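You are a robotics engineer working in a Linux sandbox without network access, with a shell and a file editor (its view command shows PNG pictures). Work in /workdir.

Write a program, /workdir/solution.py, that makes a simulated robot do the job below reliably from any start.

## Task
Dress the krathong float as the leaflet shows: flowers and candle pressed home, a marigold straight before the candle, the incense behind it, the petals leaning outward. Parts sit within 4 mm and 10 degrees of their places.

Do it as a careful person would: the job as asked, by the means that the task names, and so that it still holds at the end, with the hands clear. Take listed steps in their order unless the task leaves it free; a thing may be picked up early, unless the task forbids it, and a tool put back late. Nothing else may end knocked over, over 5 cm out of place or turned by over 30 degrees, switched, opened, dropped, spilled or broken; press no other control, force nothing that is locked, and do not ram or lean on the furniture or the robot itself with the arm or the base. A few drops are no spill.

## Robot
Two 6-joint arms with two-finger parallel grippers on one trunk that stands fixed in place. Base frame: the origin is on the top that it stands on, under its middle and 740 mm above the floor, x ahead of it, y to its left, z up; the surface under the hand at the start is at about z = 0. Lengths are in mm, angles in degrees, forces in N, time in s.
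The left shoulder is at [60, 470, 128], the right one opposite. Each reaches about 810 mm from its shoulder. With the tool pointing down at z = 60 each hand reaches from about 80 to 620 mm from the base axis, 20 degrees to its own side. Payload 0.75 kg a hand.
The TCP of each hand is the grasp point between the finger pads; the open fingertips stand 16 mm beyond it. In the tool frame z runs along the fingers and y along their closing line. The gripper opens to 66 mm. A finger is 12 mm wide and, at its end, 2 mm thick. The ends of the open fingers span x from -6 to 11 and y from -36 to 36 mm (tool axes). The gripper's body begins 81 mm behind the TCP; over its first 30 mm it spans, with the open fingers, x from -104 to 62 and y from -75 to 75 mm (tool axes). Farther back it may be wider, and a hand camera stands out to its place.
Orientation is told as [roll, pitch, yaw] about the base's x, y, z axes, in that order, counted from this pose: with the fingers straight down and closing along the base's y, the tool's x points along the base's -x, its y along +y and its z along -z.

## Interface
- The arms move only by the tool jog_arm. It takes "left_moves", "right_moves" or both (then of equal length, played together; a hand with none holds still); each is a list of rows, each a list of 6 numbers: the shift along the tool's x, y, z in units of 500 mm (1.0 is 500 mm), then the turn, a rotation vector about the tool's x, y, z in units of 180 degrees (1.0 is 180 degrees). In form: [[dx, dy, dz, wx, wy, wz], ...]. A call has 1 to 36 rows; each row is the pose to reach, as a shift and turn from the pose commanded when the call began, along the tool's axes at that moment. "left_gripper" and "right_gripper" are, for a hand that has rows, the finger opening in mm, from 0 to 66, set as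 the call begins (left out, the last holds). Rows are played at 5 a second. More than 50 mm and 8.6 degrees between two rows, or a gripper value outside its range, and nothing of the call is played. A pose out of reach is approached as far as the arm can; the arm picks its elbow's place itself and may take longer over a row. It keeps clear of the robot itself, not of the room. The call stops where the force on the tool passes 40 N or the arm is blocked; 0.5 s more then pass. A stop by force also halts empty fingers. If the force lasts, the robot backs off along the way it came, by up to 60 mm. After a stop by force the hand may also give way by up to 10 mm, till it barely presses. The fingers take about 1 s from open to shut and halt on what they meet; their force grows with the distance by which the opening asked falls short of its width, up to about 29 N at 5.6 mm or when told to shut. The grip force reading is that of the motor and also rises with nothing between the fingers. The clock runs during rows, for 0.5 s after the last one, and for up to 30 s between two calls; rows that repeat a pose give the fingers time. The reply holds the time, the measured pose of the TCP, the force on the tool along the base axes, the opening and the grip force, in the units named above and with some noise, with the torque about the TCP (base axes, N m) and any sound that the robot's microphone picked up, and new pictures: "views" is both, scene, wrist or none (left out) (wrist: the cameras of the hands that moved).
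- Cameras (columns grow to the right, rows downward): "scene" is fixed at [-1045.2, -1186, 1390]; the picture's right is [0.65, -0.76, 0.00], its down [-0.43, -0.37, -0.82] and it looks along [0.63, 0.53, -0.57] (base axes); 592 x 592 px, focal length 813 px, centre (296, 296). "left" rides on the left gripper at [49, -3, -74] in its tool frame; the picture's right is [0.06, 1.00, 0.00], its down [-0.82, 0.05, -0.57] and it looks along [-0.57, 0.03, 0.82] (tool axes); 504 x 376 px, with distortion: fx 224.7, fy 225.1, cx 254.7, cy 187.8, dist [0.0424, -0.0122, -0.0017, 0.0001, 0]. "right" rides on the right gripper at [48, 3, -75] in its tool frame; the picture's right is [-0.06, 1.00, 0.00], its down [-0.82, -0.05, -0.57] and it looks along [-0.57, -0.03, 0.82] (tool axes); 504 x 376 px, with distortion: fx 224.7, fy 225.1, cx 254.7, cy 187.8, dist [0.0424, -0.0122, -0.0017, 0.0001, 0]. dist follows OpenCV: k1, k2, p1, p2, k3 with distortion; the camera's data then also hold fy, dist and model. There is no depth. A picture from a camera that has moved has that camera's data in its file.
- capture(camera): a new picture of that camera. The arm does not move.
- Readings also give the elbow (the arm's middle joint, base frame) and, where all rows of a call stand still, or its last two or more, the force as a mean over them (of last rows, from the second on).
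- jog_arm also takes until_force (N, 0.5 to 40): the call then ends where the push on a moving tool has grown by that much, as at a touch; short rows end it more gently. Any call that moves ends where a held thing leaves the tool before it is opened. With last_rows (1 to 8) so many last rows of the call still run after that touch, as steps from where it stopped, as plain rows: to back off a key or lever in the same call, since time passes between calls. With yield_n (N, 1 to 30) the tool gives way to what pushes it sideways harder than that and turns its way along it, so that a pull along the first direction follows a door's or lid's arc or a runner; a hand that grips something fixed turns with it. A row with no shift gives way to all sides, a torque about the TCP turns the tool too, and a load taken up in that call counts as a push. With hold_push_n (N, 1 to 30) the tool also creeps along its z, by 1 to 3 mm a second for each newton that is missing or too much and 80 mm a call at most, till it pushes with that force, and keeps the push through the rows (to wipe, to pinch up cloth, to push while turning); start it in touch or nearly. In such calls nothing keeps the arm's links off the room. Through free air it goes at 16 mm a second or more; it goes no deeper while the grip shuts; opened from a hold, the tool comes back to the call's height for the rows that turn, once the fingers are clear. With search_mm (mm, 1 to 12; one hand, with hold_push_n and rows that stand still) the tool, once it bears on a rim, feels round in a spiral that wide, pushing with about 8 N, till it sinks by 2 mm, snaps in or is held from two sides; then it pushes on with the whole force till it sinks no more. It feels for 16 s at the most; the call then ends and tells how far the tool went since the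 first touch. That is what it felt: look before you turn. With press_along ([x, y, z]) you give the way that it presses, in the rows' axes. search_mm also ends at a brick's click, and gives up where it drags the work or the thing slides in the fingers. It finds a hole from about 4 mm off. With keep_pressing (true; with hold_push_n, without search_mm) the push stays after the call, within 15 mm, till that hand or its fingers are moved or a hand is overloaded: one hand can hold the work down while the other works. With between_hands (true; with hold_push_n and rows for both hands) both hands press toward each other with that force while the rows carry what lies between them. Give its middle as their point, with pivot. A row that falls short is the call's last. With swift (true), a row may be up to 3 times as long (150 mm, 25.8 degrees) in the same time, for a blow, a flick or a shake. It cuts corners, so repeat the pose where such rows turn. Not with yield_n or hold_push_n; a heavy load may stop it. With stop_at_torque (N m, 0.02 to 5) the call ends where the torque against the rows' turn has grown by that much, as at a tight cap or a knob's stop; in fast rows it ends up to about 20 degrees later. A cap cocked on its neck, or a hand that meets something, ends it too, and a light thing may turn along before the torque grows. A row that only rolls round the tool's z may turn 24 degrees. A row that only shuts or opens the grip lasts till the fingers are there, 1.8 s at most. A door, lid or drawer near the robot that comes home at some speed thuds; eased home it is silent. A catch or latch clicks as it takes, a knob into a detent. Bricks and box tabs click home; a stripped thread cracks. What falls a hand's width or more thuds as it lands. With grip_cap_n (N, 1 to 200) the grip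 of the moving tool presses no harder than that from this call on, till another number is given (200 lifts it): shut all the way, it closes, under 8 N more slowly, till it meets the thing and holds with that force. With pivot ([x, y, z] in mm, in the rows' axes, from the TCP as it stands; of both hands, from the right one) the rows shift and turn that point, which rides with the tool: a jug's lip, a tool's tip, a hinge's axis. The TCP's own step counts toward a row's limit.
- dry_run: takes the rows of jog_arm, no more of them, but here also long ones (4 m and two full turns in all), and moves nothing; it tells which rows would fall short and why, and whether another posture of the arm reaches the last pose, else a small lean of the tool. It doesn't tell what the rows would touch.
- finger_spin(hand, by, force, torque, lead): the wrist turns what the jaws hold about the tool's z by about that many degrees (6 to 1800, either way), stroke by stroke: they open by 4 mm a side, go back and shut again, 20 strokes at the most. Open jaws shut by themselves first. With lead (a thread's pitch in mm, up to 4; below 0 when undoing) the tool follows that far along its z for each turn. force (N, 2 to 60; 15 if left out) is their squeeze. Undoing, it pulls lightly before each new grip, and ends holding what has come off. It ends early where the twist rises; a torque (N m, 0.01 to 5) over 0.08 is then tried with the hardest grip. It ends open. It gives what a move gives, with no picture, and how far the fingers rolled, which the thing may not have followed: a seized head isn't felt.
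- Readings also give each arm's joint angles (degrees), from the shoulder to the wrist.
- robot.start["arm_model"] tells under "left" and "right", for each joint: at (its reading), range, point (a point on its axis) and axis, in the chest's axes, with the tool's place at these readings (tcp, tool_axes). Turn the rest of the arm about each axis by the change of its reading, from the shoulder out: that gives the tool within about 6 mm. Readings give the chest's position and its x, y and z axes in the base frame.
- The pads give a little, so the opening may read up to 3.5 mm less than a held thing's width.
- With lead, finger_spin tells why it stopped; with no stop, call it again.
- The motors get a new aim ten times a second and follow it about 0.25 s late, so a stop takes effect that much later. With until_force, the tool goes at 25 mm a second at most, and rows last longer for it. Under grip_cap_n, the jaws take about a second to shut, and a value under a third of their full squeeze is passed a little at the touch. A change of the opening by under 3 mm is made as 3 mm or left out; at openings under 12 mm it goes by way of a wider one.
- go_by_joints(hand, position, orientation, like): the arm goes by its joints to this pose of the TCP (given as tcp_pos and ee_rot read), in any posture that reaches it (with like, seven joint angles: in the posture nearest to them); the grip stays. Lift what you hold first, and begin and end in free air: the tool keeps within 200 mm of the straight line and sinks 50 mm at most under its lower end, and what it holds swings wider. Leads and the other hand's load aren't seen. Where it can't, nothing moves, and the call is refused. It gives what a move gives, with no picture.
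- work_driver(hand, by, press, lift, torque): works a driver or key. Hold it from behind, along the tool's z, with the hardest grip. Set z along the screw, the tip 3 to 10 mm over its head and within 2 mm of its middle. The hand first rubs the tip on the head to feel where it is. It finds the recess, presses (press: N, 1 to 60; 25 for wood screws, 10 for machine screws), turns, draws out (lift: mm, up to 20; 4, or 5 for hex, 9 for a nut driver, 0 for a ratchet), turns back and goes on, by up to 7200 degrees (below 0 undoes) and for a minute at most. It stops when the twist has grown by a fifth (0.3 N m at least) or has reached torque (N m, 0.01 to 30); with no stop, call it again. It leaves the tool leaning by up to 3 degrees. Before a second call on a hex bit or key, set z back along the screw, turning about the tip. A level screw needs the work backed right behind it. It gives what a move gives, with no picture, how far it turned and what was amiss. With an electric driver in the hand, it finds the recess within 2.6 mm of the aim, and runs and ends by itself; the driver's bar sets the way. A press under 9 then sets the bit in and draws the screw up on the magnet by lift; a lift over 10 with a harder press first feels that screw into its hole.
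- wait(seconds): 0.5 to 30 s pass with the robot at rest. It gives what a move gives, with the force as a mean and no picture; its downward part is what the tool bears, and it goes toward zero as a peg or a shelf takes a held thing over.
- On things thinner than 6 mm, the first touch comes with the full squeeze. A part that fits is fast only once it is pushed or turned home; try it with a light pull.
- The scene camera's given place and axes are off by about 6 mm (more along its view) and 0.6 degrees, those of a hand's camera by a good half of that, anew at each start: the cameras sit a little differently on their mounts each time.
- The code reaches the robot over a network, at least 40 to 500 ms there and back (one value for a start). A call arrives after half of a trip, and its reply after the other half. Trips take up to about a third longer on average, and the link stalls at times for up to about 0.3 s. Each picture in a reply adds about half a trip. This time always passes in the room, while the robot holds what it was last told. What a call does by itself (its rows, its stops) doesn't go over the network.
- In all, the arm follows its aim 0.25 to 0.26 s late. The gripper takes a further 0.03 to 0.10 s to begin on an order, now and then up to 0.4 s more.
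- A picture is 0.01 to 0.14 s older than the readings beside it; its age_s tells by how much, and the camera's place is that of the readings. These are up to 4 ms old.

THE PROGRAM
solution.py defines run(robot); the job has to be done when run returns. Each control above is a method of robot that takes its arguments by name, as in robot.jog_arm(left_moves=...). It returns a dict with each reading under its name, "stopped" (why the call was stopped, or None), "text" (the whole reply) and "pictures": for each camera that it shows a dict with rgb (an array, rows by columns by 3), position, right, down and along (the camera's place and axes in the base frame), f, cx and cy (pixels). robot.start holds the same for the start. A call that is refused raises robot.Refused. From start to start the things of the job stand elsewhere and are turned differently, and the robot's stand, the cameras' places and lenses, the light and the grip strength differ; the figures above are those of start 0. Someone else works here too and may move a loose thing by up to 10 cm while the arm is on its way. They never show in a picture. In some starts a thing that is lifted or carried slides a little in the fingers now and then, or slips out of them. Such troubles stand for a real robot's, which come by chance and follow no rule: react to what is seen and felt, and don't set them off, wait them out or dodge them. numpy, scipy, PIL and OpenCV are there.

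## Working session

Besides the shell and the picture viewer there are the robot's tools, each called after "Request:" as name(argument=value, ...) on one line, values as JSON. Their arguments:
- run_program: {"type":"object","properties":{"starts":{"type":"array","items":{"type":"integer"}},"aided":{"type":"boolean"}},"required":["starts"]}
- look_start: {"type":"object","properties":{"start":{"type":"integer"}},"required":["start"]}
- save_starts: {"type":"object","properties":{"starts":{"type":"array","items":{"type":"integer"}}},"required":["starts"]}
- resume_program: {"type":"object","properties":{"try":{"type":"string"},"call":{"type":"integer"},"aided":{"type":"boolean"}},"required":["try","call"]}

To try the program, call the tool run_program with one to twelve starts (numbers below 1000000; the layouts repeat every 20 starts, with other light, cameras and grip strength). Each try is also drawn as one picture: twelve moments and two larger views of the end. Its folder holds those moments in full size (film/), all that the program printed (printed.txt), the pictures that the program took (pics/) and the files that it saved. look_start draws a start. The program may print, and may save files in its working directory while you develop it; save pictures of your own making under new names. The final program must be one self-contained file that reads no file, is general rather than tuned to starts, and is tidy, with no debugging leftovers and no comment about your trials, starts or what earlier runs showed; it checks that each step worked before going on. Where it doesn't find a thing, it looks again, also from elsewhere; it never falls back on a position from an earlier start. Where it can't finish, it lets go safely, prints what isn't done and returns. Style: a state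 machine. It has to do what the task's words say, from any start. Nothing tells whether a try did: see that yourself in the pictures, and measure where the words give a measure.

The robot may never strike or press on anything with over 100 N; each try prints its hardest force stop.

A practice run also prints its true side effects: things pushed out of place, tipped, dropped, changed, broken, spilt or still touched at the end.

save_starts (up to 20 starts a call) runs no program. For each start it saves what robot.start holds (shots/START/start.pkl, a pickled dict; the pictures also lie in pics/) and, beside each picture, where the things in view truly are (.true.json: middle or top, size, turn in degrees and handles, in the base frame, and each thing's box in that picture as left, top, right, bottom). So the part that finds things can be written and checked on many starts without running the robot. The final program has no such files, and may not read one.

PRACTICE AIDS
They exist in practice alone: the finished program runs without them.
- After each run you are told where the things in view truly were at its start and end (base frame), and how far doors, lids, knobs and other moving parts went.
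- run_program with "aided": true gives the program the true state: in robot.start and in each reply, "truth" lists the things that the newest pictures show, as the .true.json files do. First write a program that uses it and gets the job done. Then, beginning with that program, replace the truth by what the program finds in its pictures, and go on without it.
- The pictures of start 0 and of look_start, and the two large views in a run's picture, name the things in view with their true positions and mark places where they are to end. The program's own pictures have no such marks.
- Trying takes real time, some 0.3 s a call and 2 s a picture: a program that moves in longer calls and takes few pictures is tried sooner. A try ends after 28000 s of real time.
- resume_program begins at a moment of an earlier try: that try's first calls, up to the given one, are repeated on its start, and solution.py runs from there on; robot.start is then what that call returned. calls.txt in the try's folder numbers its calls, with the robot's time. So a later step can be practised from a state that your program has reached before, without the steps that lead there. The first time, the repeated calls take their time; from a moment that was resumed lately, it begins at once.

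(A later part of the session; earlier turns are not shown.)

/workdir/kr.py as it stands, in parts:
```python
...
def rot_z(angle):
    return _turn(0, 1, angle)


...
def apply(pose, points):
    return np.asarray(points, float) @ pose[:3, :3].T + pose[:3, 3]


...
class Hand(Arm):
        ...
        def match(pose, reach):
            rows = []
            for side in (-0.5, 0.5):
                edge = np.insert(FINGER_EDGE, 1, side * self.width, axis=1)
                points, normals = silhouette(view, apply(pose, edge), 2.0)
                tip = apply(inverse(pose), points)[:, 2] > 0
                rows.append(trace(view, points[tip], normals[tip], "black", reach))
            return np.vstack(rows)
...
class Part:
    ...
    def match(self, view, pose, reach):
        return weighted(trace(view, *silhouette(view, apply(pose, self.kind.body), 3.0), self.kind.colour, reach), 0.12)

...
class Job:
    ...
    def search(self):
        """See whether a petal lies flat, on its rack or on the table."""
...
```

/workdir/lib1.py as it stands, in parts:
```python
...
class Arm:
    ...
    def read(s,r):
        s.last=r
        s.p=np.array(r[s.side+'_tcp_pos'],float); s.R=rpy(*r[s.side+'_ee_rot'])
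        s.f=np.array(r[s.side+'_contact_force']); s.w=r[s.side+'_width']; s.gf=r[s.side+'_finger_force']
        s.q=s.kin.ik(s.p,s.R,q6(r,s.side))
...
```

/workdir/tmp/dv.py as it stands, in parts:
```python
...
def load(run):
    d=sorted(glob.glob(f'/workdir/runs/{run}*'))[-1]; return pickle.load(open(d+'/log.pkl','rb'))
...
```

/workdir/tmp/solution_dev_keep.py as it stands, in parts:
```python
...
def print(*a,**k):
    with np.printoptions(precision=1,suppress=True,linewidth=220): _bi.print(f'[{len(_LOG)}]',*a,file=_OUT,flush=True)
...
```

Request:
run_program(starts=[164,123,180,163,101,102,103,105,106,107,108,109], aided=true)

```text
start 164: the program ran to its end; ended at 957 s after 623 calls; force stops 0; side effects: none; picture: runs/074_start164/film.png
truly, at the start (base frame, mm): banana trunk slice middle [357.0, 110.0, 18.0], turned -7.0 degrees; folded leaf petal middle [154.0, 364.0, 50.0], turned -73.0 degrees; folded leaf petal middle [180.0, 277.0, 50.0], turned -73.0 degrees; folded leaf petal middle [210.0, 380.0, 50.0], turned -73.0 degrees; folded leaf petal middle [236.0, 294.0, 50.0], turned -73.0 degrees; folded leaf petal middle [266.0, 397.0, 50.0], turned -73.0 degrees; folded leaf petal middle [291.0, 310.0, 50.0], turned -73.0 degrees; folded leaf petal middle [321.0, 413.0, 50.0], turned -73.0 degrees; folded leaf petal middle [347.0, 327.0, 50.0], turned -73.0 degrees; incense stick middle [262.0, -271.0, 74.0], turned -100.0 degrees; incense stick middle [312.0, -279.0, 74.0], turned -100.0 degrees; incense stick middle [361.0, -288.0, 74.0], turned -100.0 degrees; marigold flower middle [248.0, -35.0, 28.0], turned -113.0 degrees; globe amaranth flower middle [226.0, -86.0, 27.0], turned -113.0 degrees; marigold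 flower middle [298.0, -56.0, 28.0], turned -113.0 degrees; globe amaranth flower middle [277.0, -107.0, 27.0], turned -113.0 degrees
truly, at the end (base frame, mm): banana trunk slice middle [244.0, 117.0, 18.0], turned -27.0 degrees; folded leaf petal middle [236.0, 31.0, 60.0], turned -5.0 degrees; folded leaf petal middle [157.0, 124.0, 60.0], turned -95.0 degrees; folded leaf petal middle [178.0, 60.0, 60.0], turned -50.0 degrees; folded leaf petal middle [331.0, 110.0, 60.0], turned 85.0 degrees; folded leaf petal middle [300.0, 50.0, 60.0], turned 40.0 degrees; folded leaf petal middle [189.0, 184.0, 60.0], turned -140.0 degrees; folded leaf petal middle [251.0, 203.0, 60.0], turned 175.0 degrees; incense stick middle [264.0, 123.0, 84.0], turned -155.0 degrees; incense stick middle [252.0, 137.0, 84.0], turned -147.0 degrees; incense stick middle [237.0, 136.0, 84.0], turned 121.0 degrees; marigold flower middle [220.0, 70.0, 38.0], turned 121.0 degrees; globe amaranth flower middle [194.0, 101.0, 37.0], turned 132.0 degrees; marigold flower middle [197.0, 141.0, 38.0], turned 31.0 degrees; globe amaranth flower middle [295.0, 133.0, 37.0], turned 25.0 degrees; marigold flower middle [268.0, 164.0, 38.0], turned 165.0 degrees
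[622] == choose
[622] == finish

start 123: the program ran to its end; ended at 948 s after 592 calls; force stops 0; side effects: none; picture: runs/074_start123/film.png
truly, at the start (base frame, mm): banana trunk slice middle [201.0, 23.0, 18.0], turned 131.0 degrees; folded leaf petal middle [147.0, 294.0, 50.0], turned -73.0 degrees; folded leaf petal middle [173.0, 208.0, 50.0], turned -73.0 degrees; folded leaf petal middle [203.0, 311.0, 50.0], turned -73.0 degrees; folded leaf petal middle [229.0, 225.0, 50.0], turned -73.0 degrees; folded leaf petal middle [258.0, 328.0, 50.0], turned -73.0 degrees; folded leaf petal middle [284.0, 241.0, 50.0], turned -73.0 degrees; folded leaf petal middle [314.0, 344.0, 50.0], turned -73.0 degrees; folded leaf petal middle [340.0, 258.0, 50.0], turned -73.0 degrees; incense stick middle [269.0, -354.0, 74.0], turned -91.0 degrees; incense stick middle [319.0, -355.0, 74.0], turned -91.0 degrees; incense stick middle [369.0, -356.0, 74.0], turned -91.0 degrees; marigold flower middle [141.0, -176.0, 28.0], turned -89.0 degrees; globe amaranth flower middle [141.0, -231.0, 27.0], turned -89.0 degrees; marigold flower middle [196.0, -175.0, 28.0], turned -89.0 degrees; globe amaranth flower middle [196.0, -230.0, 27.0], turned -89.0 degrees
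truly, at the end (base frame, mm): banana trunk slice middle [215.0, 81.0, 18.0], turned 121.0 degrees; folded leaf petal middle [163.0, 11.0, 60.0], turned -37.0 degrees; folded leaf petal middle [284.0, 29.0, 60.0], turned 53.0 degrees; folded leaf petal middle [227.0, -5.0, 60.0], turned 8.0 degrees; folded leaf petal middle [129.0, 68.0, 60.0], turned -82.0 degrees; folded leaf petal middle [145.0, 133.0, 60.0], turned -127.0 degrees; folded leaf petal middle [301.0, 94.0, 60.0], turned 98.0 degrees; folded leaf petal middle [267.0, 151.0, 60.0], turned 143.0 degrees; folded leaf petal middle [203.0, 167.0, 60.0], turned -172.0 degrees; incense stick middle [210.0, 59.0, 84.0], turned -112.0 degrees; incense stick middle [196.0, 73.0, 84.0], turned -145.0 degrees; incense stick middle [194.0, 94.0, 84.0], turned 153.0 degrees; marigold flower middle [188.0, 127.0, 38.0], turned -138.0 degrees; globe amaranth flower middle [228.0, 132.0, 37.0], turned 73.0 degrees; marigold flower middle [242.0, 35.0, 38.0], turned 67.0 degrees; globe amaranth flower middle [163.0, 94.0, 37.0], turned 4.0 degrees
[591] == choose
[591] == finish

start 180: the program ran to its end; ended at 1139 s after 723 calls; force stops 0; side effects: none; picture: runs/074_start180/film.png
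truly, at the start (base frame, mm): banana trunk slice middle [354.0, 21.0, 18.0], turned -28.0 degrees; folded leaf petal middle [256.0, 346.0, 28.0], turned 93.0 degrees; folded leaf petal middle [244.0, 240.0, 50.0], turned -90.0 degrees; folded leaf petal middle [302.0, 330.0, 50.0], turned -90.0 degrees; folded leaf petal middle [302.0, 240.0, 50.0], turned -90.0 degrees; folded leaf petal middle [360.0, 330.0, 50.0], turned -90.0 degrees; folded leaf petal middle [360.0, 240.0, 50.0], turned -90.0 degrees; folded leaf petal middle [418.0, 330.0, 50.0], turned -90.0 degrees; folded leaf petal middle [418.0, 240.0, 50.0], turned -90.0 degrees; incense stick middle [360.0, -359.0, 74.0], turned -61.0 degrees; incense stick middle [403.0, -335.0, 74.0], turned -61.0 degrees; marigold flower middle [241.0, -152.0, 28.0], turned -98.0 degrees; globe amaranth flower middle [233.0, -207.0, 27.0], turned -98.0 degrees; marigold flower middle [296.0, -161.0, 28.0], turned -98.0 degrees; globe amaranth flower middle [288.0, -215.0, 27.0], turned -98.0 degrees; marigold flower middle [350.0, -169.0, 28.0], turned -98.0 degrees
truly, at the end (base frame, mm): banana trunk slice middle [223.0, 100.0, 18.0], turned -20.0 degrees; folded leaf petal middle [288.0, 42.0, 60.0], turned 48.0 degrees; folded leaf petal middle [226.0, 14.0, 60.0], turned 3.0 degrees; folded leaf petal middle [310.0, 104.0, 60.0], turned 93.0 degrees; folded leaf petal middle [164.0, 36.0, 60.0], turned -42.0 degrees; folded leaf petal middle [282.0, 164.0, 60.0], turned 138.0 degrees; folded leaf petal middle [136.0, 96.0, 60.0], turned -87.0 degrees; folded leaf petal middle [218.0, 187.0, 60.0], turned -177.0 degrees; folded leaf petal middle [159.0, 159.0, 60.0], turned -132.0 degrees; incense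 stick middle [240.0, 105.0, 84.0], turned -56.0 degrees; incense stick middle [231.0, 115.0, 84.0], turned 159.0 degrees; incense stick middle [212.0, 120.0, 84.0], turned -131.0 degrees; marigold flower middle [273.0, 82.0, 38.0], turned 57.0 degrees; globe amaranth flower middle [175.0, 78.0, 37.0], turned 128.0 degrees; marigold flower middle [173.0, 118.0, 38.0], turned 40.0 degrees; globe amaranth flower middle [246.0, 52.0, 37.0], turned 36.0 degrees
[722] == choose
[722] == finish

start 163: the program ran to its end; ended at 1020 s after 569 calls; force stops 0; side effects: none; picture: runs/074_start163/film.png
truly, at the start (base frame, mm): banana trunk slice middle [201.0, 23.0, 18.0], turned 131.0 degrees; folded leaf petal middle [147.0, 294.0, 50.0], turned -73.0 degrees; folded leaf petal middle [173.0, 208.0, 50.0], turned -73.0 degrees; folded leaf petal middle [203.0, 311.0, 50.0], turned -73.0 degrees; folded leaf petal middle [229.0, 225.0, 50.0], turned -73.0 degrees; folded leaf petal middle [258.0, 328.0, 50.0], turned -73.0 degrees; folded leaf petal middle [284.0, 241.0, 50.0], turned -73.0 degrees; folded leaf petal middle [314.0, 344.0, 50.0], turned -73.0 degrees; folded leaf petal middle [340.0, 258.0, 50.0], turned -73.0 degrees; incense stick middle [269.0, -354.0, 74.0], turned -91.0 degrees; incense stick middle [319.0, -355.0, 74.0], turned -91.0 degrees; incense stick middle [369.0, -356.0, 74.0], turned -91.0 degrees; marigold flower middle [141.0, -176.0, 28.0], turned -89.0 degrees; globe amaranth flower middle [141.0, -231.0, 27.0], turned -89.0 degrees; marigold flower middle [196.0, -175.0, 28.0], turned -89.0 degrees; globe amaranth flower middle [196.0, -230.0, 27.0], turned -89.0 degrees
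truly, at the end (base frame, mm): banana trunk slice middle [216.0, 79.0, 18.0], turned 119.0 degrees; folded leaf petal middle [162.0, 11.0, 60.0], turned -38.0 degrees; folded leaf petal middle [284.0, 26.0, 60.0], turned 52.0 degrees; folded leaf petal middle [226.0, -7.0, 60.0], turned 7.0 degrees; folded leaf petal middle [129.0, 69.0, 60.0], turned -83.0 degrees; folded leaf petal middle [147.0, 133.0, 60.0], turned -128.0 degrees; folded leaf petal middle [302.0, 89.0, 60.0], turned 97.0 degrees; folded leaf petal middle [270.0, 147.0, 60.0], turned 142.0 degrees; folded leaf petal middle [205.0, 166.0, 60.0], turned -173.0 degrees; incense stick middle [218.0, 56.0, 84.0], turned -116.0 degrees; incense stick middle [202.0, 73.0, 84.0], turned -143.0 degrees; incense stick middle [193.0, 91.0, 84.0], turned 157.0 degrees; marigold flower middle [190.0, 126.0, 38.0], turned -139.0 degrees; globe amaranth flower middle [267.0, 65.0, 37.0], turned -128.0 degrees; marigold flower middle [242.0, 33.0, 38.0], turned -71.0 degrees; globe amaranth flower middle [165.0, 94.0, 37.0], turned 2.0 degrees
[568] == choose
[568] == finish

start 101: the program ran to its end; ended at 1335 s after 661 calls; force stops 0; side effects: none; picture: runs/074_start101/film.png
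truly, at the start (base frame, mm): banana trunk slice middle [243.0, 61.0, 18.0], turned 148.0 degrees; folded leaf petal middle [274.0, 422.0, 50.0], turned -115.0 degrees; folded leaf petal middle [236.0, 340.0, 50.0], turned -115.0 degrees; folded leaf petal middle [326.0, 397.0, 50.0], turned -115.0 degrees; folded leaf petal middle [288.0, 316.0, 50.0], turned -115.0 degrees; folded leaf petal middle [379.0, 373.0, 50.0], turned -115.0 degrees; folded leaf petal middle [341.0, 291.0, 50.0], turned -115.0 degrees; folded leaf petal middle [431.0, 348.0, 50.0], turned -115.0 degrees; folded leaf petal middle [393.0, 267.0, 50.0], turned -115.0 degrees; incense stick middle [252.0, -302.0, 74.0], turned -79.0 degrees; incense stick middle [301.0, -293.0, 74.0], turned -79.0 degrees; incense stick middle [350.0, -283.0, 74.0], turned -79.0 degrees; marigold flower middle [194.0, -130.0, 28.0], turned -83.0 degrees; globe amaranth flower middle [201.0, -184.0, 27.0], turned -83.0 degrees; marigold flower middle [249.0, -123.0, 28.0], turned -83.0 degrees; globe amaranth flower middle [256.0, -177.0, 27.0], turned -83.0 degrees
truly, at the end (base frame, mm): banana trunk slice middle [226.0, 107.0, 18.0], turned 150.0 degrees; folded leaf petal middle [214.0, 21.0, 60.0], turned -8.0 degrees; folded leaf petal middle [157.0, 55.0, 60.0], turned -53.0 degrees; folded leaf petal middle [279.0, 39.0, 60.0], turned 37.0 degrees; folded leaf petal middle [140.0, 119.0, 60.0], turned -98.0 degrees; folded leaf petal middle [312.0, 96.0, 60.0], turned 82.0 degrees; folded leaf petal middle [174.0, 177.0, 60.0], turned -143.0 degrees; folded leaf petal middle [295.0, 160.0, 60.0], turned 127.0 degrees; folded leaf petal middle [238.0, 193.0, 60.0], turned 172.0 degrees; incense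 stick middle [238.0, 85.0, 84.0], turned 168.0 degrees; incense stick middle [215.0, 88.0, 84.0], turned 143.0 degrees; incense stick middle [205.0, 103.0, 84.0], turned 52.0 degrees; marigold flower middle [253.0, 153.0, 38.0], turned -156.0 degrees; globe amaranth flower middle [175.0, 94.0, 37.0], turned 120.0 degrees; marigold flower middle [272.0, 81.0, 38.0], turned 25.0 degrees; globe amaranth flower middle [240.0, 56.0, 37.0], turned 123.0 degrees
[659] == choose
[659] == finish

start 102: the program ran to its end; ended at 956 s after 544 calls; force stops 0; side effects: none; picture: runs/074_start102/film.png
truly, at the start (base frame, mm): banana trunk slice middle [270.0, 68.0, 18.0], turned 80.0 degrees; folded leaf petal middle [181.0, 343.0, 50.0], turned -101.0 degrees; folded leaf petal middle [165.0, 254.0, 50.0], turned -101.0 degrees; folded leaf petal middle [239.0, 332.0, 50.0], turned -101.0 degrees; folded leaf petal middle [222.0, 243.0, 50.0], turned -101.0 degrees; folded leaf petal middle [296.0, 321.0, 50.0], turned -101.0 degrees; folded leaf petal middle [279.0, 233.0, 50.0], turned -101.0 degrees; folded leaf petal middle [353.0, 311.0, 50.0], turned -101.0 degrees; folded leaf petal middle [336.0, 222.0, 50.0], turned -101.0 degrees; incense stick middle [259.0, -296.0, 74.0], turned -67.0 degrees; incense stick middle [305.0, -277.0, 74.0], turned -67.0 degrees; incense stick middle [351.0, -257.0, 74.0], turned -67.0 degrees; marigold flower middle [258.0, -122.0, 28.0], turned -89.0 degrees; globe amaranth flower middle [259.0, -177.0, 27.0], turned -89.0 degrees; marigold flower middle [313.0, -121.0, 28.0], turned -89.0 degrees; globe amaranth flower middle [314.0, -176.0, 27.0], turned -89.0 degrees
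truly, at the end (base frame, mm): banana trunk slice middle [206.0, 93.0, 18.0], turned 72.0 degrees; folded leaf petal middle [212.0, 7.0, 60.0], turned 4.0 degrees; folded leaf petal middle [272.0, 36.0, 60.0], turned 49.0 degrees; folded leaf petal middle [149.0, 27.0, 60.0], turned -41.0 degrees; folded leaf petal middle [119.0, 87.0, 60.0], turned -86.0 degrees; folded leaf petal middle [293.0, 99.0, 60.0], turned 94.0 degrees; folded leaf petal middle [263.0, 159.0, 60.0], turned 139.0 degrees; folded leaf petal middle [140.0, 150.0, 60.0], turned -131.0 degrees; folded leaf petal middle [200.0, 180.0, 60.0], turned -176.0 degrees; incense stick middle [186.0, 78.0, 84.0], turned 106.0 degrees; incense stick middle [184.0, 100.0, 84.0], turned 79.0 degrees; incense stick middle [201.0, 110.0, 84.0], turned 12.0 degrees; marigold flower middle [223.0, 144.0, 38.0], turned -136.0 degrees; globe amaranth flower middle [230.0, 46.0, 37.0], turned 148.0 degrees; marigold flower middle [156.0, 110.0, 38.0], turned 40.0 degrees; globe amaranth flower middle [253.0, 117.0, 37.0], turned 103.0 degrees
[543] == choose
[543] == finish

start 103: the program ran to its end; ended at 869 s after 550 calls; force stops 0; side effects: none; picture: runs/074_start103/film.png
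truly, at the start (base frame, mm): banana trunk slice middle [201.0, 23.0, 18.0], turned 131.0 degrees; folded leaf petal middle [147.0, 294.0, 50.0], turned -73.0 degrees; folded leaf petal middle [173.0, 208.0, 50.0], turned -73.0 degrees; folded leaf petal middle [203.0, 311.0, 50.0], turned -73.0 degrees; folded leaf petal middle [229.0, 225.0, 50.0], turned -73.0 degrees; folded leaf petal middle [258.0, 328.0, 50.0], turned -73.0 degrees; folded leaf petal middle [284.0, 241.0, 50.0], turned -73.0 degrees; folded leaf petal middle [314.0, 344.0, 50.0], turned -73.0 degrees; folded leaf petal middle [340.0, 258.0, 50.0], turned -73.0 degrees; incense stick middle [269.0, -354.0, 74.0], turned -91.0 degrees; incense stick middle [319.0, -355.0, 74.0], turned -91.0 degrees; incense stick middle [369.0, -356.0, 74.0], turned -91.0 degrees; marigold flower middle [141.0, -176.0, 28.0], turned -89.0 degrees; globe amaranth flower middle [141.0, -231.0, 27.0], turned -89.0 degrees; marigold flower middle [196.0, -175.0, 28.0], turned -89.0 degrees; globe amaranth flower middle [196.0, -230.0, 27.0], turned -89.0 degrees
truly, at the end (base frame, mm): banana trunk slice middle [220.0, 80.0, 18.0], turned 118.0 degrees; folded leaf petal middle [164.0, 14.0, 60.0], turned -40.0 degrees; folded leaf petal middle [153.0, 135.0, 60.0], turned -130.0 degrees; folded leaf petal middle [286.0, 25.0, 60.0], turned 50.0 degrees; folded leaf petal middle [228.0, -6.0, 60.0], turned 5.0 degrees; folded leaf petal middle [133.0, 73.0, 60.0], turned -85.0 degrees; folded leaf petal middle [306.0, 88.0, 60.0], turned 95.0 degrees; folded leaf petal middle [212.0, 167.0, 60.0], turned -175.0 degrees; folded leaf petal middle [275.0, 147.0, 60.0], turned 140.0 degrees; incense stick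 middle [214.0, 58.0, 84.0], turned -115.0 degrees; incense stick middle [204.0, 75.0, 84.0], turned -149.0 degrees; incense stick middle [201.0, 87.0, 84.0], turned 151.0 degrees; marigold flower middle [195.0, 127.0, 38.0], turned -117.0 degrees; globe amaranth flower middle [270.0, 65.0, 37.0], turned -121.0 degrees; marigold flower middle [245.0, 34.0, 38.0], turned 65.0 degrees; globe amaranth flower middle [169.0, 96.0, 37.0], turned 1.0 degrees
[549] == choose
[549] == finish

start 105: the program ran to its end; ended at 915 s after 546 calls; force stops 0; side effects: none; picture: runs/074_start105/film.png
truly, at the start (base frame, mm): banana trunk slice middle [375.0, 156.0, 18.0], turned 167.0 degrees; folded leaf petal middle [217.0, 412.0, 50.0], turned -82.0 degrees; folded leaf petal middle [230.0, 323.0, 50.0], turned -82.0 degrees; folded leaf petal middle [274.0, 420.0, 50.0], turned -82.0 degrees; folded leaf petal middle [287.0, 331.0, 50.0], turned -82.0 degrees; folded leaf petal middle [331.0, 429.0, 50.0], turned -82.0 degrees; folded leaf petal middle [345.0, 340.0, 50.0], turned -82.0 degrees; folded leaf petal middle [389.0, 437.0, 50.0], turned -82.0 degrees; folded leaf petal middle [402.0, 348.0, 50.0], turned -82.0 degrees; incense stick middle [314.0, -248.0, 74.0], turned -85.0 degrees; incense stick middle [364.0, -244.0, 74.0], turned -85.0 degrees; incense stick middle [414.0, -240.0, 74.0], turned -85.0 degrees; marigold flower middle [283.0, -42.0, 28.0], turned -94.0 degrees; globe amaranth flower middle [279.0, -97.0, 27.0], turned -94.0 degrees; marigold flower middle [338.0, -45.0, 28.0], turned -94.0 degrees; globe amaranth flower middle [334.0, -100.0, 27.0], turned -94.0 degrees
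truly, at the end (base frame, mm): banana trunk slice middle [243.0, 119.0, 18.0], turned 163.0 degrees; folded leaf petal middle [252.0, 32.0, 60.0], turned 5.0 degrees; folded leaf petal middle [310.0, 63.0, 60.0], turned 50.0 degrees; folded leaf petal middle [188.0, 51.0, 60.0], turned -40.0 degrees; folded leaf petal middle [176.0, 174.0, 60.0], turned -130.0 degrees; folded leaf petal middle [157.0, 110.0, 60.0], turned -85.0 degrees; folded leaf petal middle [236.0, 205.0, 60.0], turned -175.0 degrees; folded leaf petal middle [330.0, 126.0, 60.0], turned 95.0 degrees; folded leaf petal middle [299.0, 185.0, 60.0], turned 140.0 degrees; incense stick middle [253.0, 101.0, 84.0], turned 88.0 degrees; incense stick middle [221.0, 109.0, 84.0], turned 115.0 degrees; incense stick middle [241.0, 101.0, 84.0], turned 132.0 degrees; marigold flower middle [259.0, 169.0, 38.0], turned 175.0 degrees; marigold flower middle [193.0, 134.0, 38.0], turned 42.0 degrees; globe amaranth flower middle [268.0, 72.0, 37.0], turned 49.0 degrees; marigold flower middle [227.0, 68.0, 38.0], turned -37.0 degrees
[545] == choose
[545] == finish

start 106: the program ran to its end; ended at 1024 s after 572 calls; force stops 0; side effects: none; picture: runs/074_start106/film.png
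truly, at the start (base frame, mm): banana trunk slice middle [344.0, 40.0, 18.0], turned 107.0 degrees; folded leaf petal middle [152.0, 329.0, 50.0], turned -93.0 degrees; folded leaf petal middle [147.0, 239.0, 50.0], turned -93.0 degrees; folded leaf petal middle [210.0, 326.0, 50.0], turned -93.0 degrees; folded leaf petal middle [205.0, 236.0, 50.0], turned -93.0 degrees; folded leaf petal middle [267.0, 323.0, 50.0], turned -93.0 degrees; folded leaf petal middle [263.0, 233.0, 50.0], turned -93.0 degrees; folded leaf petal middle [325.0, 319.0, 50.0], turned -93.0 degrees; folded leaf petal middle [321.0, 230.0, 50.0], turned -93.0 degrees; incense stick middle [243.0, -327.0, 74.0], turned -78.0 degrees; incense stick middle [292.0, -317.0, 74.0], turned -78.0 degrees; incense stick middle [341.0, -306.0, 74.0], turned -78.0 degrees; marigold flower middle [183.0, -152.0, 28.0], turned -89.0 degrees; globe amaranth flower middle [184.0, -207.0, 27.0], turned -89.0 degrees; marigold flower middle [238.0, -151.0, 28.0], turned -89.0 degrees; globe amaranth flower middle [239.0, -206.0, 27.0], turned -89.0 degrees
truly, at the end (base frame, mm): banana trunk slice middle [263.0, 88.0, 18.0], turned 116.0 degrees; folded leaf petal middle [206.0, 23.0, 60.0], turned -41.0 degrees; folded leaf petal middle [329.0, 31.0, 60.0], turned 49.0 degrees; folded leaf petal middle [268.0, 2.0, 60.0], turned 4.0 degrees; folded leaf petal middle [176.0, 82.0, 60.0], turned -86.0 degrees; folded leaf petal middle [257.0, 175.0, 60.0], turned -176.0 degrees; folded leaf petal middle [350.0, 94.0, 60.0], turned 94.0 degrees; folded leaf petal middle [320.0, 154.0, 60.0], turned 139.0 degrees; incense stick middle [257.0, 68.0, 84.0], turned -80.0 degrees; incense stick middle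 [243.0, 83.0, 84.0], turned -132.0 degrees; incense stick middle [240.0, 98.0, 84.0], turned -161.0 degrees; marigold flower middle [310.0, 112.0, 38.0], turned 127.0 degrees; globe amaranth flower middle [280.0, 139.0, 37.0], turned 94.0 degrees; marigold flower middle [286.0, 41.0, 38.0], turned 64.0 degrees; globe amaranth flower middle [246.0, 38.0, 37.0], turned -42.0 degrees; marigold flower middle [239.0, 136.0, 38.0], turned -141.0 degrees
[571] == choose
[571] == finish

start 107: the program ran to its end; ended at 1062 s after 569 calls; force stops 0; side effects: none; picture: runs/074_start107/film.png
truly, at the start (base frame, mm): banana trunk slice middle [326.0, 93.0, 18.0], turned 166.0 degrees; folded leaf petal middle [258.0, 414.0, 50.0], turned -105.0 degrees; folded leaf petal middle [235.0, 327.0, 50.0], turned -105.0 degrees; folded leaf petal middle [314.0, 399.0, 50.0], turned -105.0 degrees; folded leaf petal middle [291.0, 312.0, 50.0], turned -105.0 degrees; folded leaf petal middle [370.0, 384.0, 50.0], turned -105.0 degrees; folded leaf petal middle [347.0, 297.0, 50.0], turned -105.0 degrees; folded leaf petal middle [426.0, 369.0, 50.0], turned -105.0 degrees; folded leaf petal middle [403.0, 282.0, 50.0], turned -105.0 degrees; incense stick middle [335.0, -301.0, 74.0], turned -69.0 degrees; incense stick middle [381.0, -283.0, 74.0], turned -69.0 degrees; incense stick middle [428.0, -265.0, 74.0], turned -69.0 degrees; marigold flower middle [271.0, -130.0, 28.0], turned -85.0 degrees; globe amaranth flower middle [275.0, -185.0, 27.0], turned -85.0 degrees; marigold flower middle [326.0, -126.0, 28.0], turned -85.0 degrees; globe amaranth flower middle [330.0, -181.0, 27.0], turned -85.0 degrees
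truly, at the end (base frame, mm): banana trunk slice middle [209.0, 98.0, 18.0], turned 163.0 degrees; folded leaf petal middle [217.0, 12.0, 60.0], turned 5.0 degrees; folded leaf petal middle [154.0, 31.0, 60.0], turned -40.0 degrees; folded leaf petal middle [275.0, 42.0, 60.0], turned 50.0 degrees; folded leaf petal middle [296.0, 105.0, 60.0], turned 95.0 degrees; folded leaf petal middle [122.0, 91.0, 60.0], turned -85.0 degrees; folded leaf petal middle [142.0, 154.0, 60.0], turned -130.0 degrees; folded leaf petal middle [265.0, 164.0, 60.0], turned 140.0 degrees; folded leaf petal middle [202.0, 185.0, 60.0], turned -175.0 degrees; incense stick middle [223.0, 85.0, 84.0], turned 80.0 degrees; incense stick middle [201.0, 83.0, 84.0], turned 21.0 degrees; incense stick middle [187.0, 89.0, 84.0], turned -28.0 degrees; marigold flower middle [225.0, 149.0, 38.0], turned 92.0 degrees; globe amaranth flower middle [184.0, 145.0, 37.0], turned 132.0 degrees; marigold flower middle [193.0, 47.0, 38.0], turned -112.0 degrees; globe amaranth flower middle [256.0, 123.0, 37.0], turned 91.0 degrees
[568] == choose
[568] == finish

start 108: the program ran to its end; ended at 887 s after 569 calls; force stops 0; side effects: none; picture: runs/074_start108/film.png
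truly, at the start (base frame, mm): banana trunk slice middle [422.0, 144.0, 18.0], turned -174.0 degrees; folded leaf petal middle [300.0, 496.0, 50.0], turned -126.0 degrees; folded leaf petal middle [246.0, 423.0, 50.0], turned -126.0 degrees; folded leaf petal middle [346.0, 461.0, 50.0], turned -126.0 degrees; folded leaf petal middle [293.0, 389.0, 50.0], turned -126.0 degrees; folded leaf petal middle [393.0, 427.0, 50.0], turned -126.0 degrees; folded leaf petal middle [340.0, 354.0, 50.0], turned -126.0 degrees; folded leaf petal middle [440.0, 393.0, 50.0], turned -126.0 degrees; folded leaf petal middle [386.0, 320.0, 50.0], turned -126.0 degrees; incense stick middle [319.0, -236.0, 74.0], turned -89.0 degrees; incense stick middle [369.0, -236.0, 74.0], turned -89.0 degrees; incense stick middle [419.0, -235.0, 74.0], turned -89.0 degrees; marigold flower middle [179.0, -83.0, 28.0], turned -70.0 degrees; globe amaranth flower middle [197.0, -135.0, 27.0], turned -70.0 degrees; marigold flower middle [230.0, -65.0, 28.0], turned -70.0 degrees; globe amaranth flower middle [249.0, -117.0, 27.0], turned -70.0 degrees
truly, at the end (base frame, mm): banana trunk slice middle [229.0, 104.0, 18.0], turned 168.0 degrees; folded leaf petal middle [143.0, 88.0, 60.0], turned -80.0 degrees; folded leaf petal middle [180.0, 32.0, 60.0], turned -35.0 degrees; folded leaf petal middle [157.0, 153.0, 60.0], turned -125.0 degrees; folded leaf petal middle [244.0, 18.0, 60.0], turned 10.0 degrees; folded leaf petal middle [214.0, 189.0, 60.0], turned -170.0 degrees; folded leaf petal middle [300.0, 55.0, 60.0], turned 55.0 degrees; folded leaf petal middle [278.0, 175.0, 60.0], turned 145.0 degrees; folded leaf petal middle [314.0, 119.0, 60.0], turned 100.0 degrees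; incense stick middle [243.0, 85.0, 84.0], turned 62.0 degrees; incense stick middle [223.0, 82.0, 84.0], turned -5.0 degrees; incense stick middle [212.0, 98.0, 84.0], turned -155.0 degrees; marigold flower middle [240.0, 156.0, 38.0], turned 179.0 degrees; globe amaranth flower middle [273.0, 132.0, 37.0], turned -168.0 degrees; marigold flower middle [217.0, 52.0, 38.0], turned -105.0 degrees; globe amaranth flower middle [257.0, 59.0, 37.0], turned 109.0 degrees
[568] == choose
[568] == finish

start 109: the program ran to its end; ended at 906 s after 555 calls; force stops 0; side effects: none; picture: runs/074_start109/film.png
truly, at the start (base frame, mm): banana trunk slice middle [207.0, 30.0, 18.0], turned 23.0 degrees; folded leaf petal middle [203.0, 334.0, 50.0], turned -101.0 degrees; folded leaf petal middle [186.0, 245.0, 50.0], turned -101.0 degrees; folded leaf petal middle [260.0, 323.0, 50.0], turned -101.0 degrees; folded leaf petal middle [243.0, 234.0, 50.0], turned -101.0 degrees; folded leaf petal middle [317.0, 312.0, 50.0], turned -101.0 degrees; folded leaf petal middle [300.0, 224.0, 50.0], turned -101.0 degrees; folded leaf petal middle [374.0, 302.0, 50.0], turned -101.0 degrees; folded leaf petal middle [357.0, 213.0, 50.0], turned -101.0 degrees; incense stick middle [201.0, -312.0, 74.0], turned -91.0 degrees; incense stick middle [251.0, -313.0, 74.0], turned -91.0 degrees; incense stick middle [301.0, -313.0, 74.0], turned -91.0 degrees; marigold flower middle [179.0, -183.0, 28.0], turned -74.0 degrees; globe amaranth flower middle [194.0, -236.0, 27.0], turned -74.0 degrees; marigold flower middle [232.0, -168.0, 28.0], turned -74.0 degrees; globe amaranth flower middle [247.0, -221.0, 27.0], turned -74.0 degrees
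truly, at the end (base frame, mm): banana trunk slice middle [231.0, 98.0, 18.0], turned 21.0 degrees; folded leaf petal middle [228.0, 12.0, 60.0], turned -2.0 degrees; folded leaf petal middle [290.0, 35.0, 60.0], turned 43.0 degrees; folded leaf petal middle [168.0, 38.0, 60.0], turned -47.0 degrees; folded leaf petal middle [317.0, 95.0, 60.0], turned 88.0 degrees; folded leaf petal middle [144.0, 100.0, 60.0], turned -92.0 degrees; folded leaf petal middle [171.0, 162.0, 60.0], turned -137.0 degrees; folded leaf petal middle [233.0, 185.0, 60.0], turned 178.0 degrees; folded leaf petal middle [294.0, 158.0, 60.0], turned 133.0 degrees; incense stick middle [213.0, 103.0, 84.0], turned 128.0 degrees; incense stick middle [226.0, 119.0, 84.0], turned 97.0 degrees; incense stick middle [241.0, 118.0, 84.0], turned 90.0 degrees; marigold flower middle [212.0, 148.0, 38.0], turned -146.0 degrees; globe amaranth flower middle [182.0, 120.0, 37.0], turned 177.0 degrees; marigold flower middle [250.0, 49.0, 38.0], turned -72.0 degrees; globe amaranth flower middle [209.0, 50.0, 37.0], turned 44.0 degrees
[554] == choose
[554] == finish
```

```bash
cd /workdir/tmp; python fin.py 074; for d in ../runs/074_*; do echo $d $(grep -c BLOCKED $d/notes.txt) blocked; grep -E "TROUBLE|LOST|PUSH|MISSING" $d/notes.txt | cut -c1-150; grep -i "not done\|not sure\|gave up" $d/printed.txt; done; for k in marigold amaranth candle incense; do echo $k; python lg.py $k 060 | head -4;  python lg.py $k 074 | head -4; done
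```

```text
start101 snaps 10 Fmax 32 g1:0.7/37/0 g3:0.3/37/0 m4:0.5/38/0 m6:0.5/38/0
start102 snaps 9 Fmax 29 g5:0.2/37/0 g7:0.2/37/0 m0:0.9/38/0 m2:0.7/38/0
start103 snaps 9 Fmax 24 g1:0.6/37/0 g5:0.8/37/0 m0:0.2/38/0 m4:0.8/38/0
start105 snaps 9 Fmax 29 g3:0.2/37/0 g5:0.9/37/0 m0:0.8/38/0 m6:0.8/38/0
start106 snaps 9 Fmax 26 g3:0.3/37/0 g7:0.9/37/0 m4:0.7/38/0 m6:1.0/38/0
start107 snaps 9 Fmax 26 g5:0.2/37/0 g7:0.2/37/0 m2:0.6/38/0 m4:0.8/38/0 m6:0.6/38/0
start108 snaps 9 Fmax 27 g3:1.0/37/0 g5:1.0/37/0 m2:1.0/38/0 m6:0.2/38/0
start109 snaps 9 Fmax 27 g3:0.7/37/0 g5:0.6/37/0 m2:0.5/38/0 m6:0.5/38/0
start123 snaps 9 Fmax 23 g1:0.6/37/0 g7:0.5/37/0 m0:0.6/38/0 m4:0.6/38/0
start163 snaps 9 Fmax 31 g1:0.4/37/0 g5:0.6/37/0 m0:0.7/38/0 m4:0.5/38/0 m6:0.5/38/0
start164 snaps 10 Fmax 27 g1:0.7/37/0 g5:0.6/37/0 m4:0.2/38/0 m6:0.2/38/0
start180 snaps 9 Fmax 28 g5:0.4/37/0 g7:0.6/37/0 m0:0.2/38/0 m4:0.2/38/0
{'folded leaf petal', 'banana trunk slice', 'globe amaranth flower', 'marigold flower', 'incense stick'}
../runs/074_start101 8 blocked
[187] PUSH 0.0
../runs/074_start102 0 blocked
../runs/074_start103 1 blocked
../runs/074_start105 0 blocked
../runs/074_start106 2 blocked
../runs/074_start107 1 blocked
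../runs/074_start108 2 blocked
../runs/074_start109 1 blocked
../runs/074_start123 5 blocked
../runs/074_start163 2 blocked
../runs/074_start164 6 blocked
../runs/074_start180 12 blocked
[44] TROUBLE the slice is not where it was False
marigold
amaranth
215 0.8744186046511628 h ok -0.486595744680851 0.45850254225956927 h blocked -0.10740740740740742 0.6042601389308134
k,x0,y0,radius,soft [ 9.14e+00 -6.60e+07  3.82e+08  3.87e+08  1.08e+00] 69.93271183338271
k=.53 [-1.2   0.91  3.7   0.91] 73.49249757496437
scatter x,y -0.1684927703006081 0.7062036212977794 0.04218698498115726 0.9872394712740467
64 0.71875 h ok -0.6041304347826086 0.5121887223813051 h blocked -0.21111111111111114 0.368011003592871
k,x0,y0,radius,soft [  3.93 -67.93 167.96 181.86   1.18] 31.182927899406558
k=.53 [-14026314.08  12055723.94  18495350.74         1.  ] 33.79604565806538
scatter x,y -0.08281206791433399 0.7330228273106044 -0.003823796924929679 1.145108651886971
candle
58 0.8448275862068966 h ok 0.31510204081632665 0.7253602129750872 h blocked 0.9888888888888889 1.0671295292038194
k,x0,y0,radius,soft [ 0.52 -0.83  0.3   2.55  0.24] 9.433659292664412
k=.53 [-0.83  0.3   2.56  0.24] 9.43409311678354
scatter x,y -0.0911042736627604 0.8403794870214707 0.04154921691227201 1.1926982414408784
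12 1.0 h ok 0.12916666666666654 0.7417261212124655 h blocked nan nan
k,x0,y0,radius,soft [ 0.71 -0.    0.    4.56  0.06] 0.2424324878102336
k=.53 [0.   0.   4.32 0.05] 0.2424324878102336
scatter x,y -0.4247145040296952 0.7632185876860625 0.12254776749091068 0.6901186048984352
incense
350 0.5028571428571429 h ok -0.6478977272727271 1.0989042118460628 h blocked -1.3551724137931036 1.0621771851119448
k,x0,y0,radius,soft [0.77 0.53 1.01 2.29 0.8 ] 197.38155836278327
k=.53 [0.6  0.88 2.06 0.73] 199.11482023446487
scatter x,y -0.08244723017762676 0.7968984041011332 -0.20156111004324542 1.1887748523384831
32 0.78125 h ok -0.5359999999999997 1.4079829544422764 h blocked -1.9285714285714286 0.8344618209434419
k,x0,y0,radius,soft [   1.2  7491.33 2270.29 7831.16    0.97] 12.941957445004668
k=.53 [24841021.34 11048513.78 27187241.83        0.89] 14.13345981609636
scatter x,y -0.3223208373917938 0.8422317593475273 0.1342909474388979 1.0372600362326627Traceback (most recent call last):
  File "/workdir/tmp/lg.py", line 26, in <module>
    if t.startswith('press') and out and out[-1][3] and t.split()[1] in('7','11'): out[-1][2]=float(t.split()[-1])+depth+(0.3 if want=='incense' else -0.3)
                                                                                              ~~~~~^^^^^^^^^^^^^^^
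ValueError: could not convert string to float: 'None'
Traceback (most recent call last):
  File "/workdir/tmp/lg.py", line 26, in <module>
    if t.startswith('press') and out and out[-1][3] and t.split()[1] in('7','11'): out[-1][2]=float(t.split()[-1])+depth+(0.3 if want=='incense' else -0.3)
                                                                                              ~~~~~^^^^^^^^^^^^^^^
ValueError: could not convert string to float: 'None'
/workdir/tmp/lg.py:30: RuntimeWarning: Mean of empty slice.
  print(len(R),ok.mean(),'h ok',R[ok,2].mean(),R[ok,2].std(),'h blocked',R[~ok,2].mean(),R[~ok,2].std())
numpy/_core/_methods.py:144: RuntimeWarning: invalid value encountered in scalar divide
  ret = ret.dtype.type(ret / rcount)
numpy/_core/_methods.py:222: RuntimeWarning: Degrees of freedom <= 0 for slice
  ret = _var(a, axis=axis, dtype=dtype, out=out, ddof=ddof,
numpy/_core/_methods.py:180: RuntimeWarning: invalid value encountered in divide
  arrmean = um.true_divide(arrmean, div, out=arrmean,
numpy/_core/_methods.py:214: RuntimeWarning: invalid value encountered in scalar divide
  ret = ret.dtype.type(ret / rcount)
```

```bash
cd /workdir/tmp && cat > ms.py <<'EOF'
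from dv import *
import glob,sys
def arr(s): return np.array(s.split(),float)
for d in sorted(glob.glob(f'/workdir/runs/{sys.argv[1]}*')):
    name=d.split('/')[-1]; L=load(name); kind=None; out=[]
    for l in open(d+'/notes.txt').read().splitlines():
        m=re.match(r'\[(\d+)\] (.*)',l)
        if not m: continue
        n,t=int(m[1]),m[2]
        if 'pick cost' in t:
            kind=t.split()[0]; out.append([kind,n,[]])
        if t=='== enter': first=None
        if t.startswith('probe') and first is None: first=(n,arr(re.search(r'\[(.*?)\]',t)[1]))
        if t.startswith('entered'):
            e,F=[arr(x) for x in re.findall(r'\[(.*?)\]',t)]; r=L[first[0]-1]; yaw=r[('left' if kind=='petal' else 'right')+'_ee_rot'][2]
            o=apply(rot_z(-yaw),first[1]); out[-1][2].append([n,o[0],o[1],e[2],True])
        if t=='BLOCKED' and out[-1][2]: out[-1][2][-1][4]=False
    for kind,n,es in out:
        if any(not e[4] for e in es): print(name,kind,' '.join('%d:(%.1f,%.1f|%.1f)%s'%(*e[:4],'OK' if e[4] else '') for e in es))
EOF
python ms.py 074
```

```text
074_start101 marigold 90:(0.3,-1.1|-0.6) 100:(0.4,-0.1|-0.8) 110:(0.4,0.3|-1.0) 122:(0.4,-1.9|-1.0) 132:(-0.4,0.7|-1.1) 142:(-0.3,-2.0|-1.5) 156:(-0.6,1.4|-1.4) 167:(-0.0,0.5|-1.1) 176:(1.7,-0.4|-5.2)OK
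074_start103 incense 276:(-0.4,0.1|-2.6) 286:(0.4,2.1|-5.2)OK
074_start106 amaranth 234:(-0.3,-0.4|-0.8) 243:(-0.7,-0.7|-3.6)OK
074_start106 petal 482:(0.9,1.1|-1.7) 492:(0.8,-0.2|-7.1)OK
074_start107 incense 344:(-0.5,0.6|0.0) 354:(0.3,-0.3|-4.2)OK
074_start108 amaranth 213:(0.0,0.8|-0.4) 223:(0.2,-0.8|-5.0)OK
074_start108 amaranth 245:(0.1,1.3|-0.2) 255:(-0.7,-0.3|-6.9)OK
074_start109 marigold 57:(-0.7,-0.0|-0.5) 67:(0.2,1.0|-3.7)OK
074_start123 marigold 57:(0.6,-1.6|-1.0) 66:(-0.2,1.2|-1.4) 78:(-0.4,-1.1|-1.5) 89:(0.8,-0.1|-4.2)OK
074_start123 marigold 158:(-0.8,-2.1|-0.4) 168:(-1.3,-1.1|-5.8)OK
074_start123 incense 336:(-0.7,-0.9|-1.8) 346:(-0.9,-0.1|-6.2)OK
074_start163 amaranth 183:(-0.9,1.5|-0.6) 193:(0.4,1.6|-3.7)OK
074_start163 incense 318:(-1.0,1.3|-2.4) 327:(-0.5,0.6|-4.1)OK
074_start164 amaranth 197:(-0.5,0.7|-0.7) 207:(-0.2,-0.4|-0.6) 218:(-0.8,-0.4|-0.8) 229:(0.6,0.5|-5.6)OK
074_start164 incense 327:(-0.3,-1.3|-2.5) 336:(0.3,1.0|-3.6)OK
074_start164 incense 364:(-1.3,-0.6|-1.9) 373:(-0.4,2.1|-4.4)OK
074_start164 incense 399:(-0.3,1.1|-2.3) 408:(-0.1,1.1|-3.9)OK
074_start180 marigold 121:(-0.3,-0.8|0.1) 131:(0.5,-0.0|-3.9)OK
074_start180 amaranth 178:(-0.8,-2.5|0.1) 189:(0.0,-1.4|0.4) 198:(1.7,0.3|-6.0)OK
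074_start180 amaranth 270:(-0.0,0.4|-0.3) 280:(-0.1,-0.3|-0.2) 290:(-0.8,-0.9|-0.0) 301:(1.1,-2.4|-0.1) 311:(-0.0,-1.6|-0.0) 322:(-0.2,-1.9|-0.2) 335:(1.0,-3.1|0.0) 345:(-0.6,-2.0|0.2) 355:(-0.1,-0.9|0.4) 366:(1.5,0.2|-3.8)OK
```

```bash
cd /workdir/tmp && awk -F'[][]' '$2>=74 && $2<=200' ../runs/074_start101/notes.txt | grep -E "in hand|off |entered|width|place cost|PUSH|press|sunk|after" | cut -c1-190 | head -70
```

```text
[75] after True 0.99
[80] width 23.1 [-0.8 -0.7 -1.9 -1.   1.1 -0.1]
[81] place cost 0.47 seat 0 [  61.8   41.4   63.5   36.2   82.3 -104.8]
[83] in hand [ 1.3 -0.3 -0.1 -0.5 -2.8 -0. ] slide 0.0 13 28 [-0.   0.1]
[83] off [-3.5  0.6 28.9] turn [1.3 2.1 0.4]
[85] in hand [ 1.  -0.2 -0.1 -0.5 -1.8 -0. ] slide 0.0 17 27 [-0.   0.1]
[85] off [ 1.9 -2.  14.6] turn [-0.9 -0.6 -0.1]
[88] off [ 0.5 -0.9  5.2] turn [-1.4  0.1 -0.3]
[90] entered [-0.2  1.4 -0.6] [-2.9 -7.9  4.1]
[93] in hand [-0.1 -0.1 -0.1 -0.2  0.7  0. ] slide 0.0 18 27 [ 0. -0.]
[93] off [ 0.9  0.5 25.3] turn [-1.9  0.1 -1. ]
[95] in hand [ 0.1  0.  -0.2  0.   0.2  0. ] slide 0.0 18 27 [0. 0.]
[95] off [ 1.  -0.1 15.6] turn [-0.3  0.5  0.2]
[98] off [ 0.5 -0.2  3.7] turn [-1.1  1.  -0.1]
[100] entered [-0.5  0.6 -0.8] [-3.8 -7.3  4.4]
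[103] in hand [ 0.1 -0.  -0.  -0.1  0.6  0. ] slide 0.0 19 26 [ 0. -0.]
[103] off [ 1.9  2.8 29.2] turn [-1.3  0.9 -0.2]
[105] in hand [ 0.3 -0.  -0.1 -0.   0.3  0. ] slide 0.0 18 27 [0. 0.]
[105] off [-0.1 -0.8 15. ] turn [-0.3  0.6 -0.2]
[108] off [ 0.1 -1.3  2.7] turn [-1.   0.8 -0.4]
[110] entered [-0.7  0.5 -1. ] [-3.3 -9.3  5.8]
[112] place cost 0.43 seat 0 [ 62.5  31.2  81.3  38.3  62.3 -89.3]
[114] in hand [ 0.2 -0.1 -0.1 -0.1 -0.2  0. ] slide 0.0 17 28 [-0.  0.]
[114] off [-1.3 -0.8 33. ] turn [0.3 0.1 0.1]
[116] in hand [ 0.2 -0.1 -0.1 -0.2  0.   0. ] slide 0.0 19 28 [-0.  0.]
[116] off [ 0.7 -0.5 14.6] turn [-0.5 -0.3  0. ]
[119] off [ 0.1 -0.3  6.2] turn [-1.   0.1  0. ]
[122] entered [ 0.8  1.6 -1. ] [-0.7 -4.6  5.8]
[125] in hand [-0.   0.1 -0.   0.2  0.7  0. ] slide 0.0 17 27 [ 0. -0.]
[125] off [ 3.2  3.  25.5] turn [-1.7 -0.1 -0.8]
[127] in hand [ 0.2  0.1 -0.1  0.1  0.1  0. ] slide 0.0 16 27 [0. 0.]
[127] off [-1.3 -0.2 16.3] turn [0.1 0.6 0.3]
[130] off [ 0.5 -1.2  3.7] turn [-0.8  0.4  0.4]
[132] entered [-0.6 -0.2 -1.1] [ 0.1 -3.5  6.4]
[135] in hand [-0.1 -0.   0.1 -0.1  1.2  0. ] slide 0.0 17 28 [-0. -0.]
[135] off [-0.8 -2.6 27.6] turn [-2.   0.5  0.4]
[137] in hand [0.1 0.1 0.  0.2 0.7 0. ] slide 0.0 18 27 [ 0. -0.]
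[137] off [-1.9 -0.7 16. ] turn [0.3 0.4 0.3]
[139] off [-1.1  0.2  5.9] turn [-0.3  0.7 -0.1]
[142] entered [ 1.6  1.3 -1.5] [-2.3 -5.4  4.2]
[146] place cost 0.56 seat 0 [ 87.6  44.8  56.9 -34.5  88.4 108.6]
[148] in hand [-0.1  0.   0.1  0.1  0.9  0. ] slide 0.0 22 30 [ 0. -0.]
[148] off [ 2.4  0.9 26.6] turn [ 0.3  0.4 -0.7]
[150] in hand [-0.1  0.1  0.   0.1  0.6  0. ] slide 0.0 22 31 [ 0. -0.]
[150] off [ 0.4 -0.4 15.4] turn [-0.3 -0.  -0.3]
[153] off [0.5 1.1 7. ] turn [-0.7  0.   0.2]
[156] entered [-0.1  2.2 -1.4] [-0.9 -0.5  7.1]
[159] in hand [ 0.4 -0.   0.  -0.1  0.4  0. ] slide 0.0 20 30 [ 0. -0.]
[159] off [-0.6  2.8 27.1] turn [-2.1  0.5 -0. ]
[161] in hand [0.1 0.  0.1 0.  0.4 0. ] slide 0.0 20 29 [ 0. -0.]
[161] off [ 0.1 -0.8 18. ] turn [0.2 0.2 0.2]
[164] off [ 0.9 -2.4  1.7] turn [-1.3 -0.   0.2]
[167] entered [ 0.2  0.7 -1.1] [-0.3 -5.4  5.9]
[170] in hand [ 0.3 -0.   0.  -0.1  0.2  0. ] slide 0.0 19 31 [ 0. -0.]
[170] off [ 1.3  3.  27.5] turn [-0.3  0.2  0.8]
[172] in hand [ 0.2  0.1  0.   0.  -0.1  0. ] slide 0.0 20 30 [0. 0.]
[172] off [-0.1 -1.7 15.8] turn [-0.1 -0.3 -0.1]
[175] off [0.4 0.3 4.5] turn [-0.5 -0.3  0.6]
[176] entered [ 1.6 -0.7 -5.2] [ -0.7 -10.1   0.3]
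[177] sunk -10.24 [ 0.5 -0.4  2.1] 23.1
[178] sunk -19.71 [0.  2.7 4. ] 30.4
[178] == press
[179] press 7 [  0.3  -1.3 -15.    1.1   2.   -1.4] [ 1.  -3.2 14.3] False -20.31
[180] press 11 [  0.2  -1.2 -15.1   1.3   2.9  -1.7] [ 2.4 -4.  18.2] False -20.48
[181] press 15 [  0.2  -1.3 -15.1   1.4   3.6  -2.1] [ 3.6 -4.8 20. ] False -20.51
[182] press 19 [  0.2  -1.3 -15.2   1.2   3.6  -1.9] [ 3.9 -5.7 23.2] False -20.61
[183] press 23 [  0.3  -1.1 -15.9   1.2   3.7  -1.8] [ 3.6 -2.  27. ] True -21.31
[187] after True 1.0
[187] PUSH 0.0
[193] press 7 [-0.1  0.2 -0.1  0.   0.1 -0.1] [ 0.5 -1.9  7.8] False None
```

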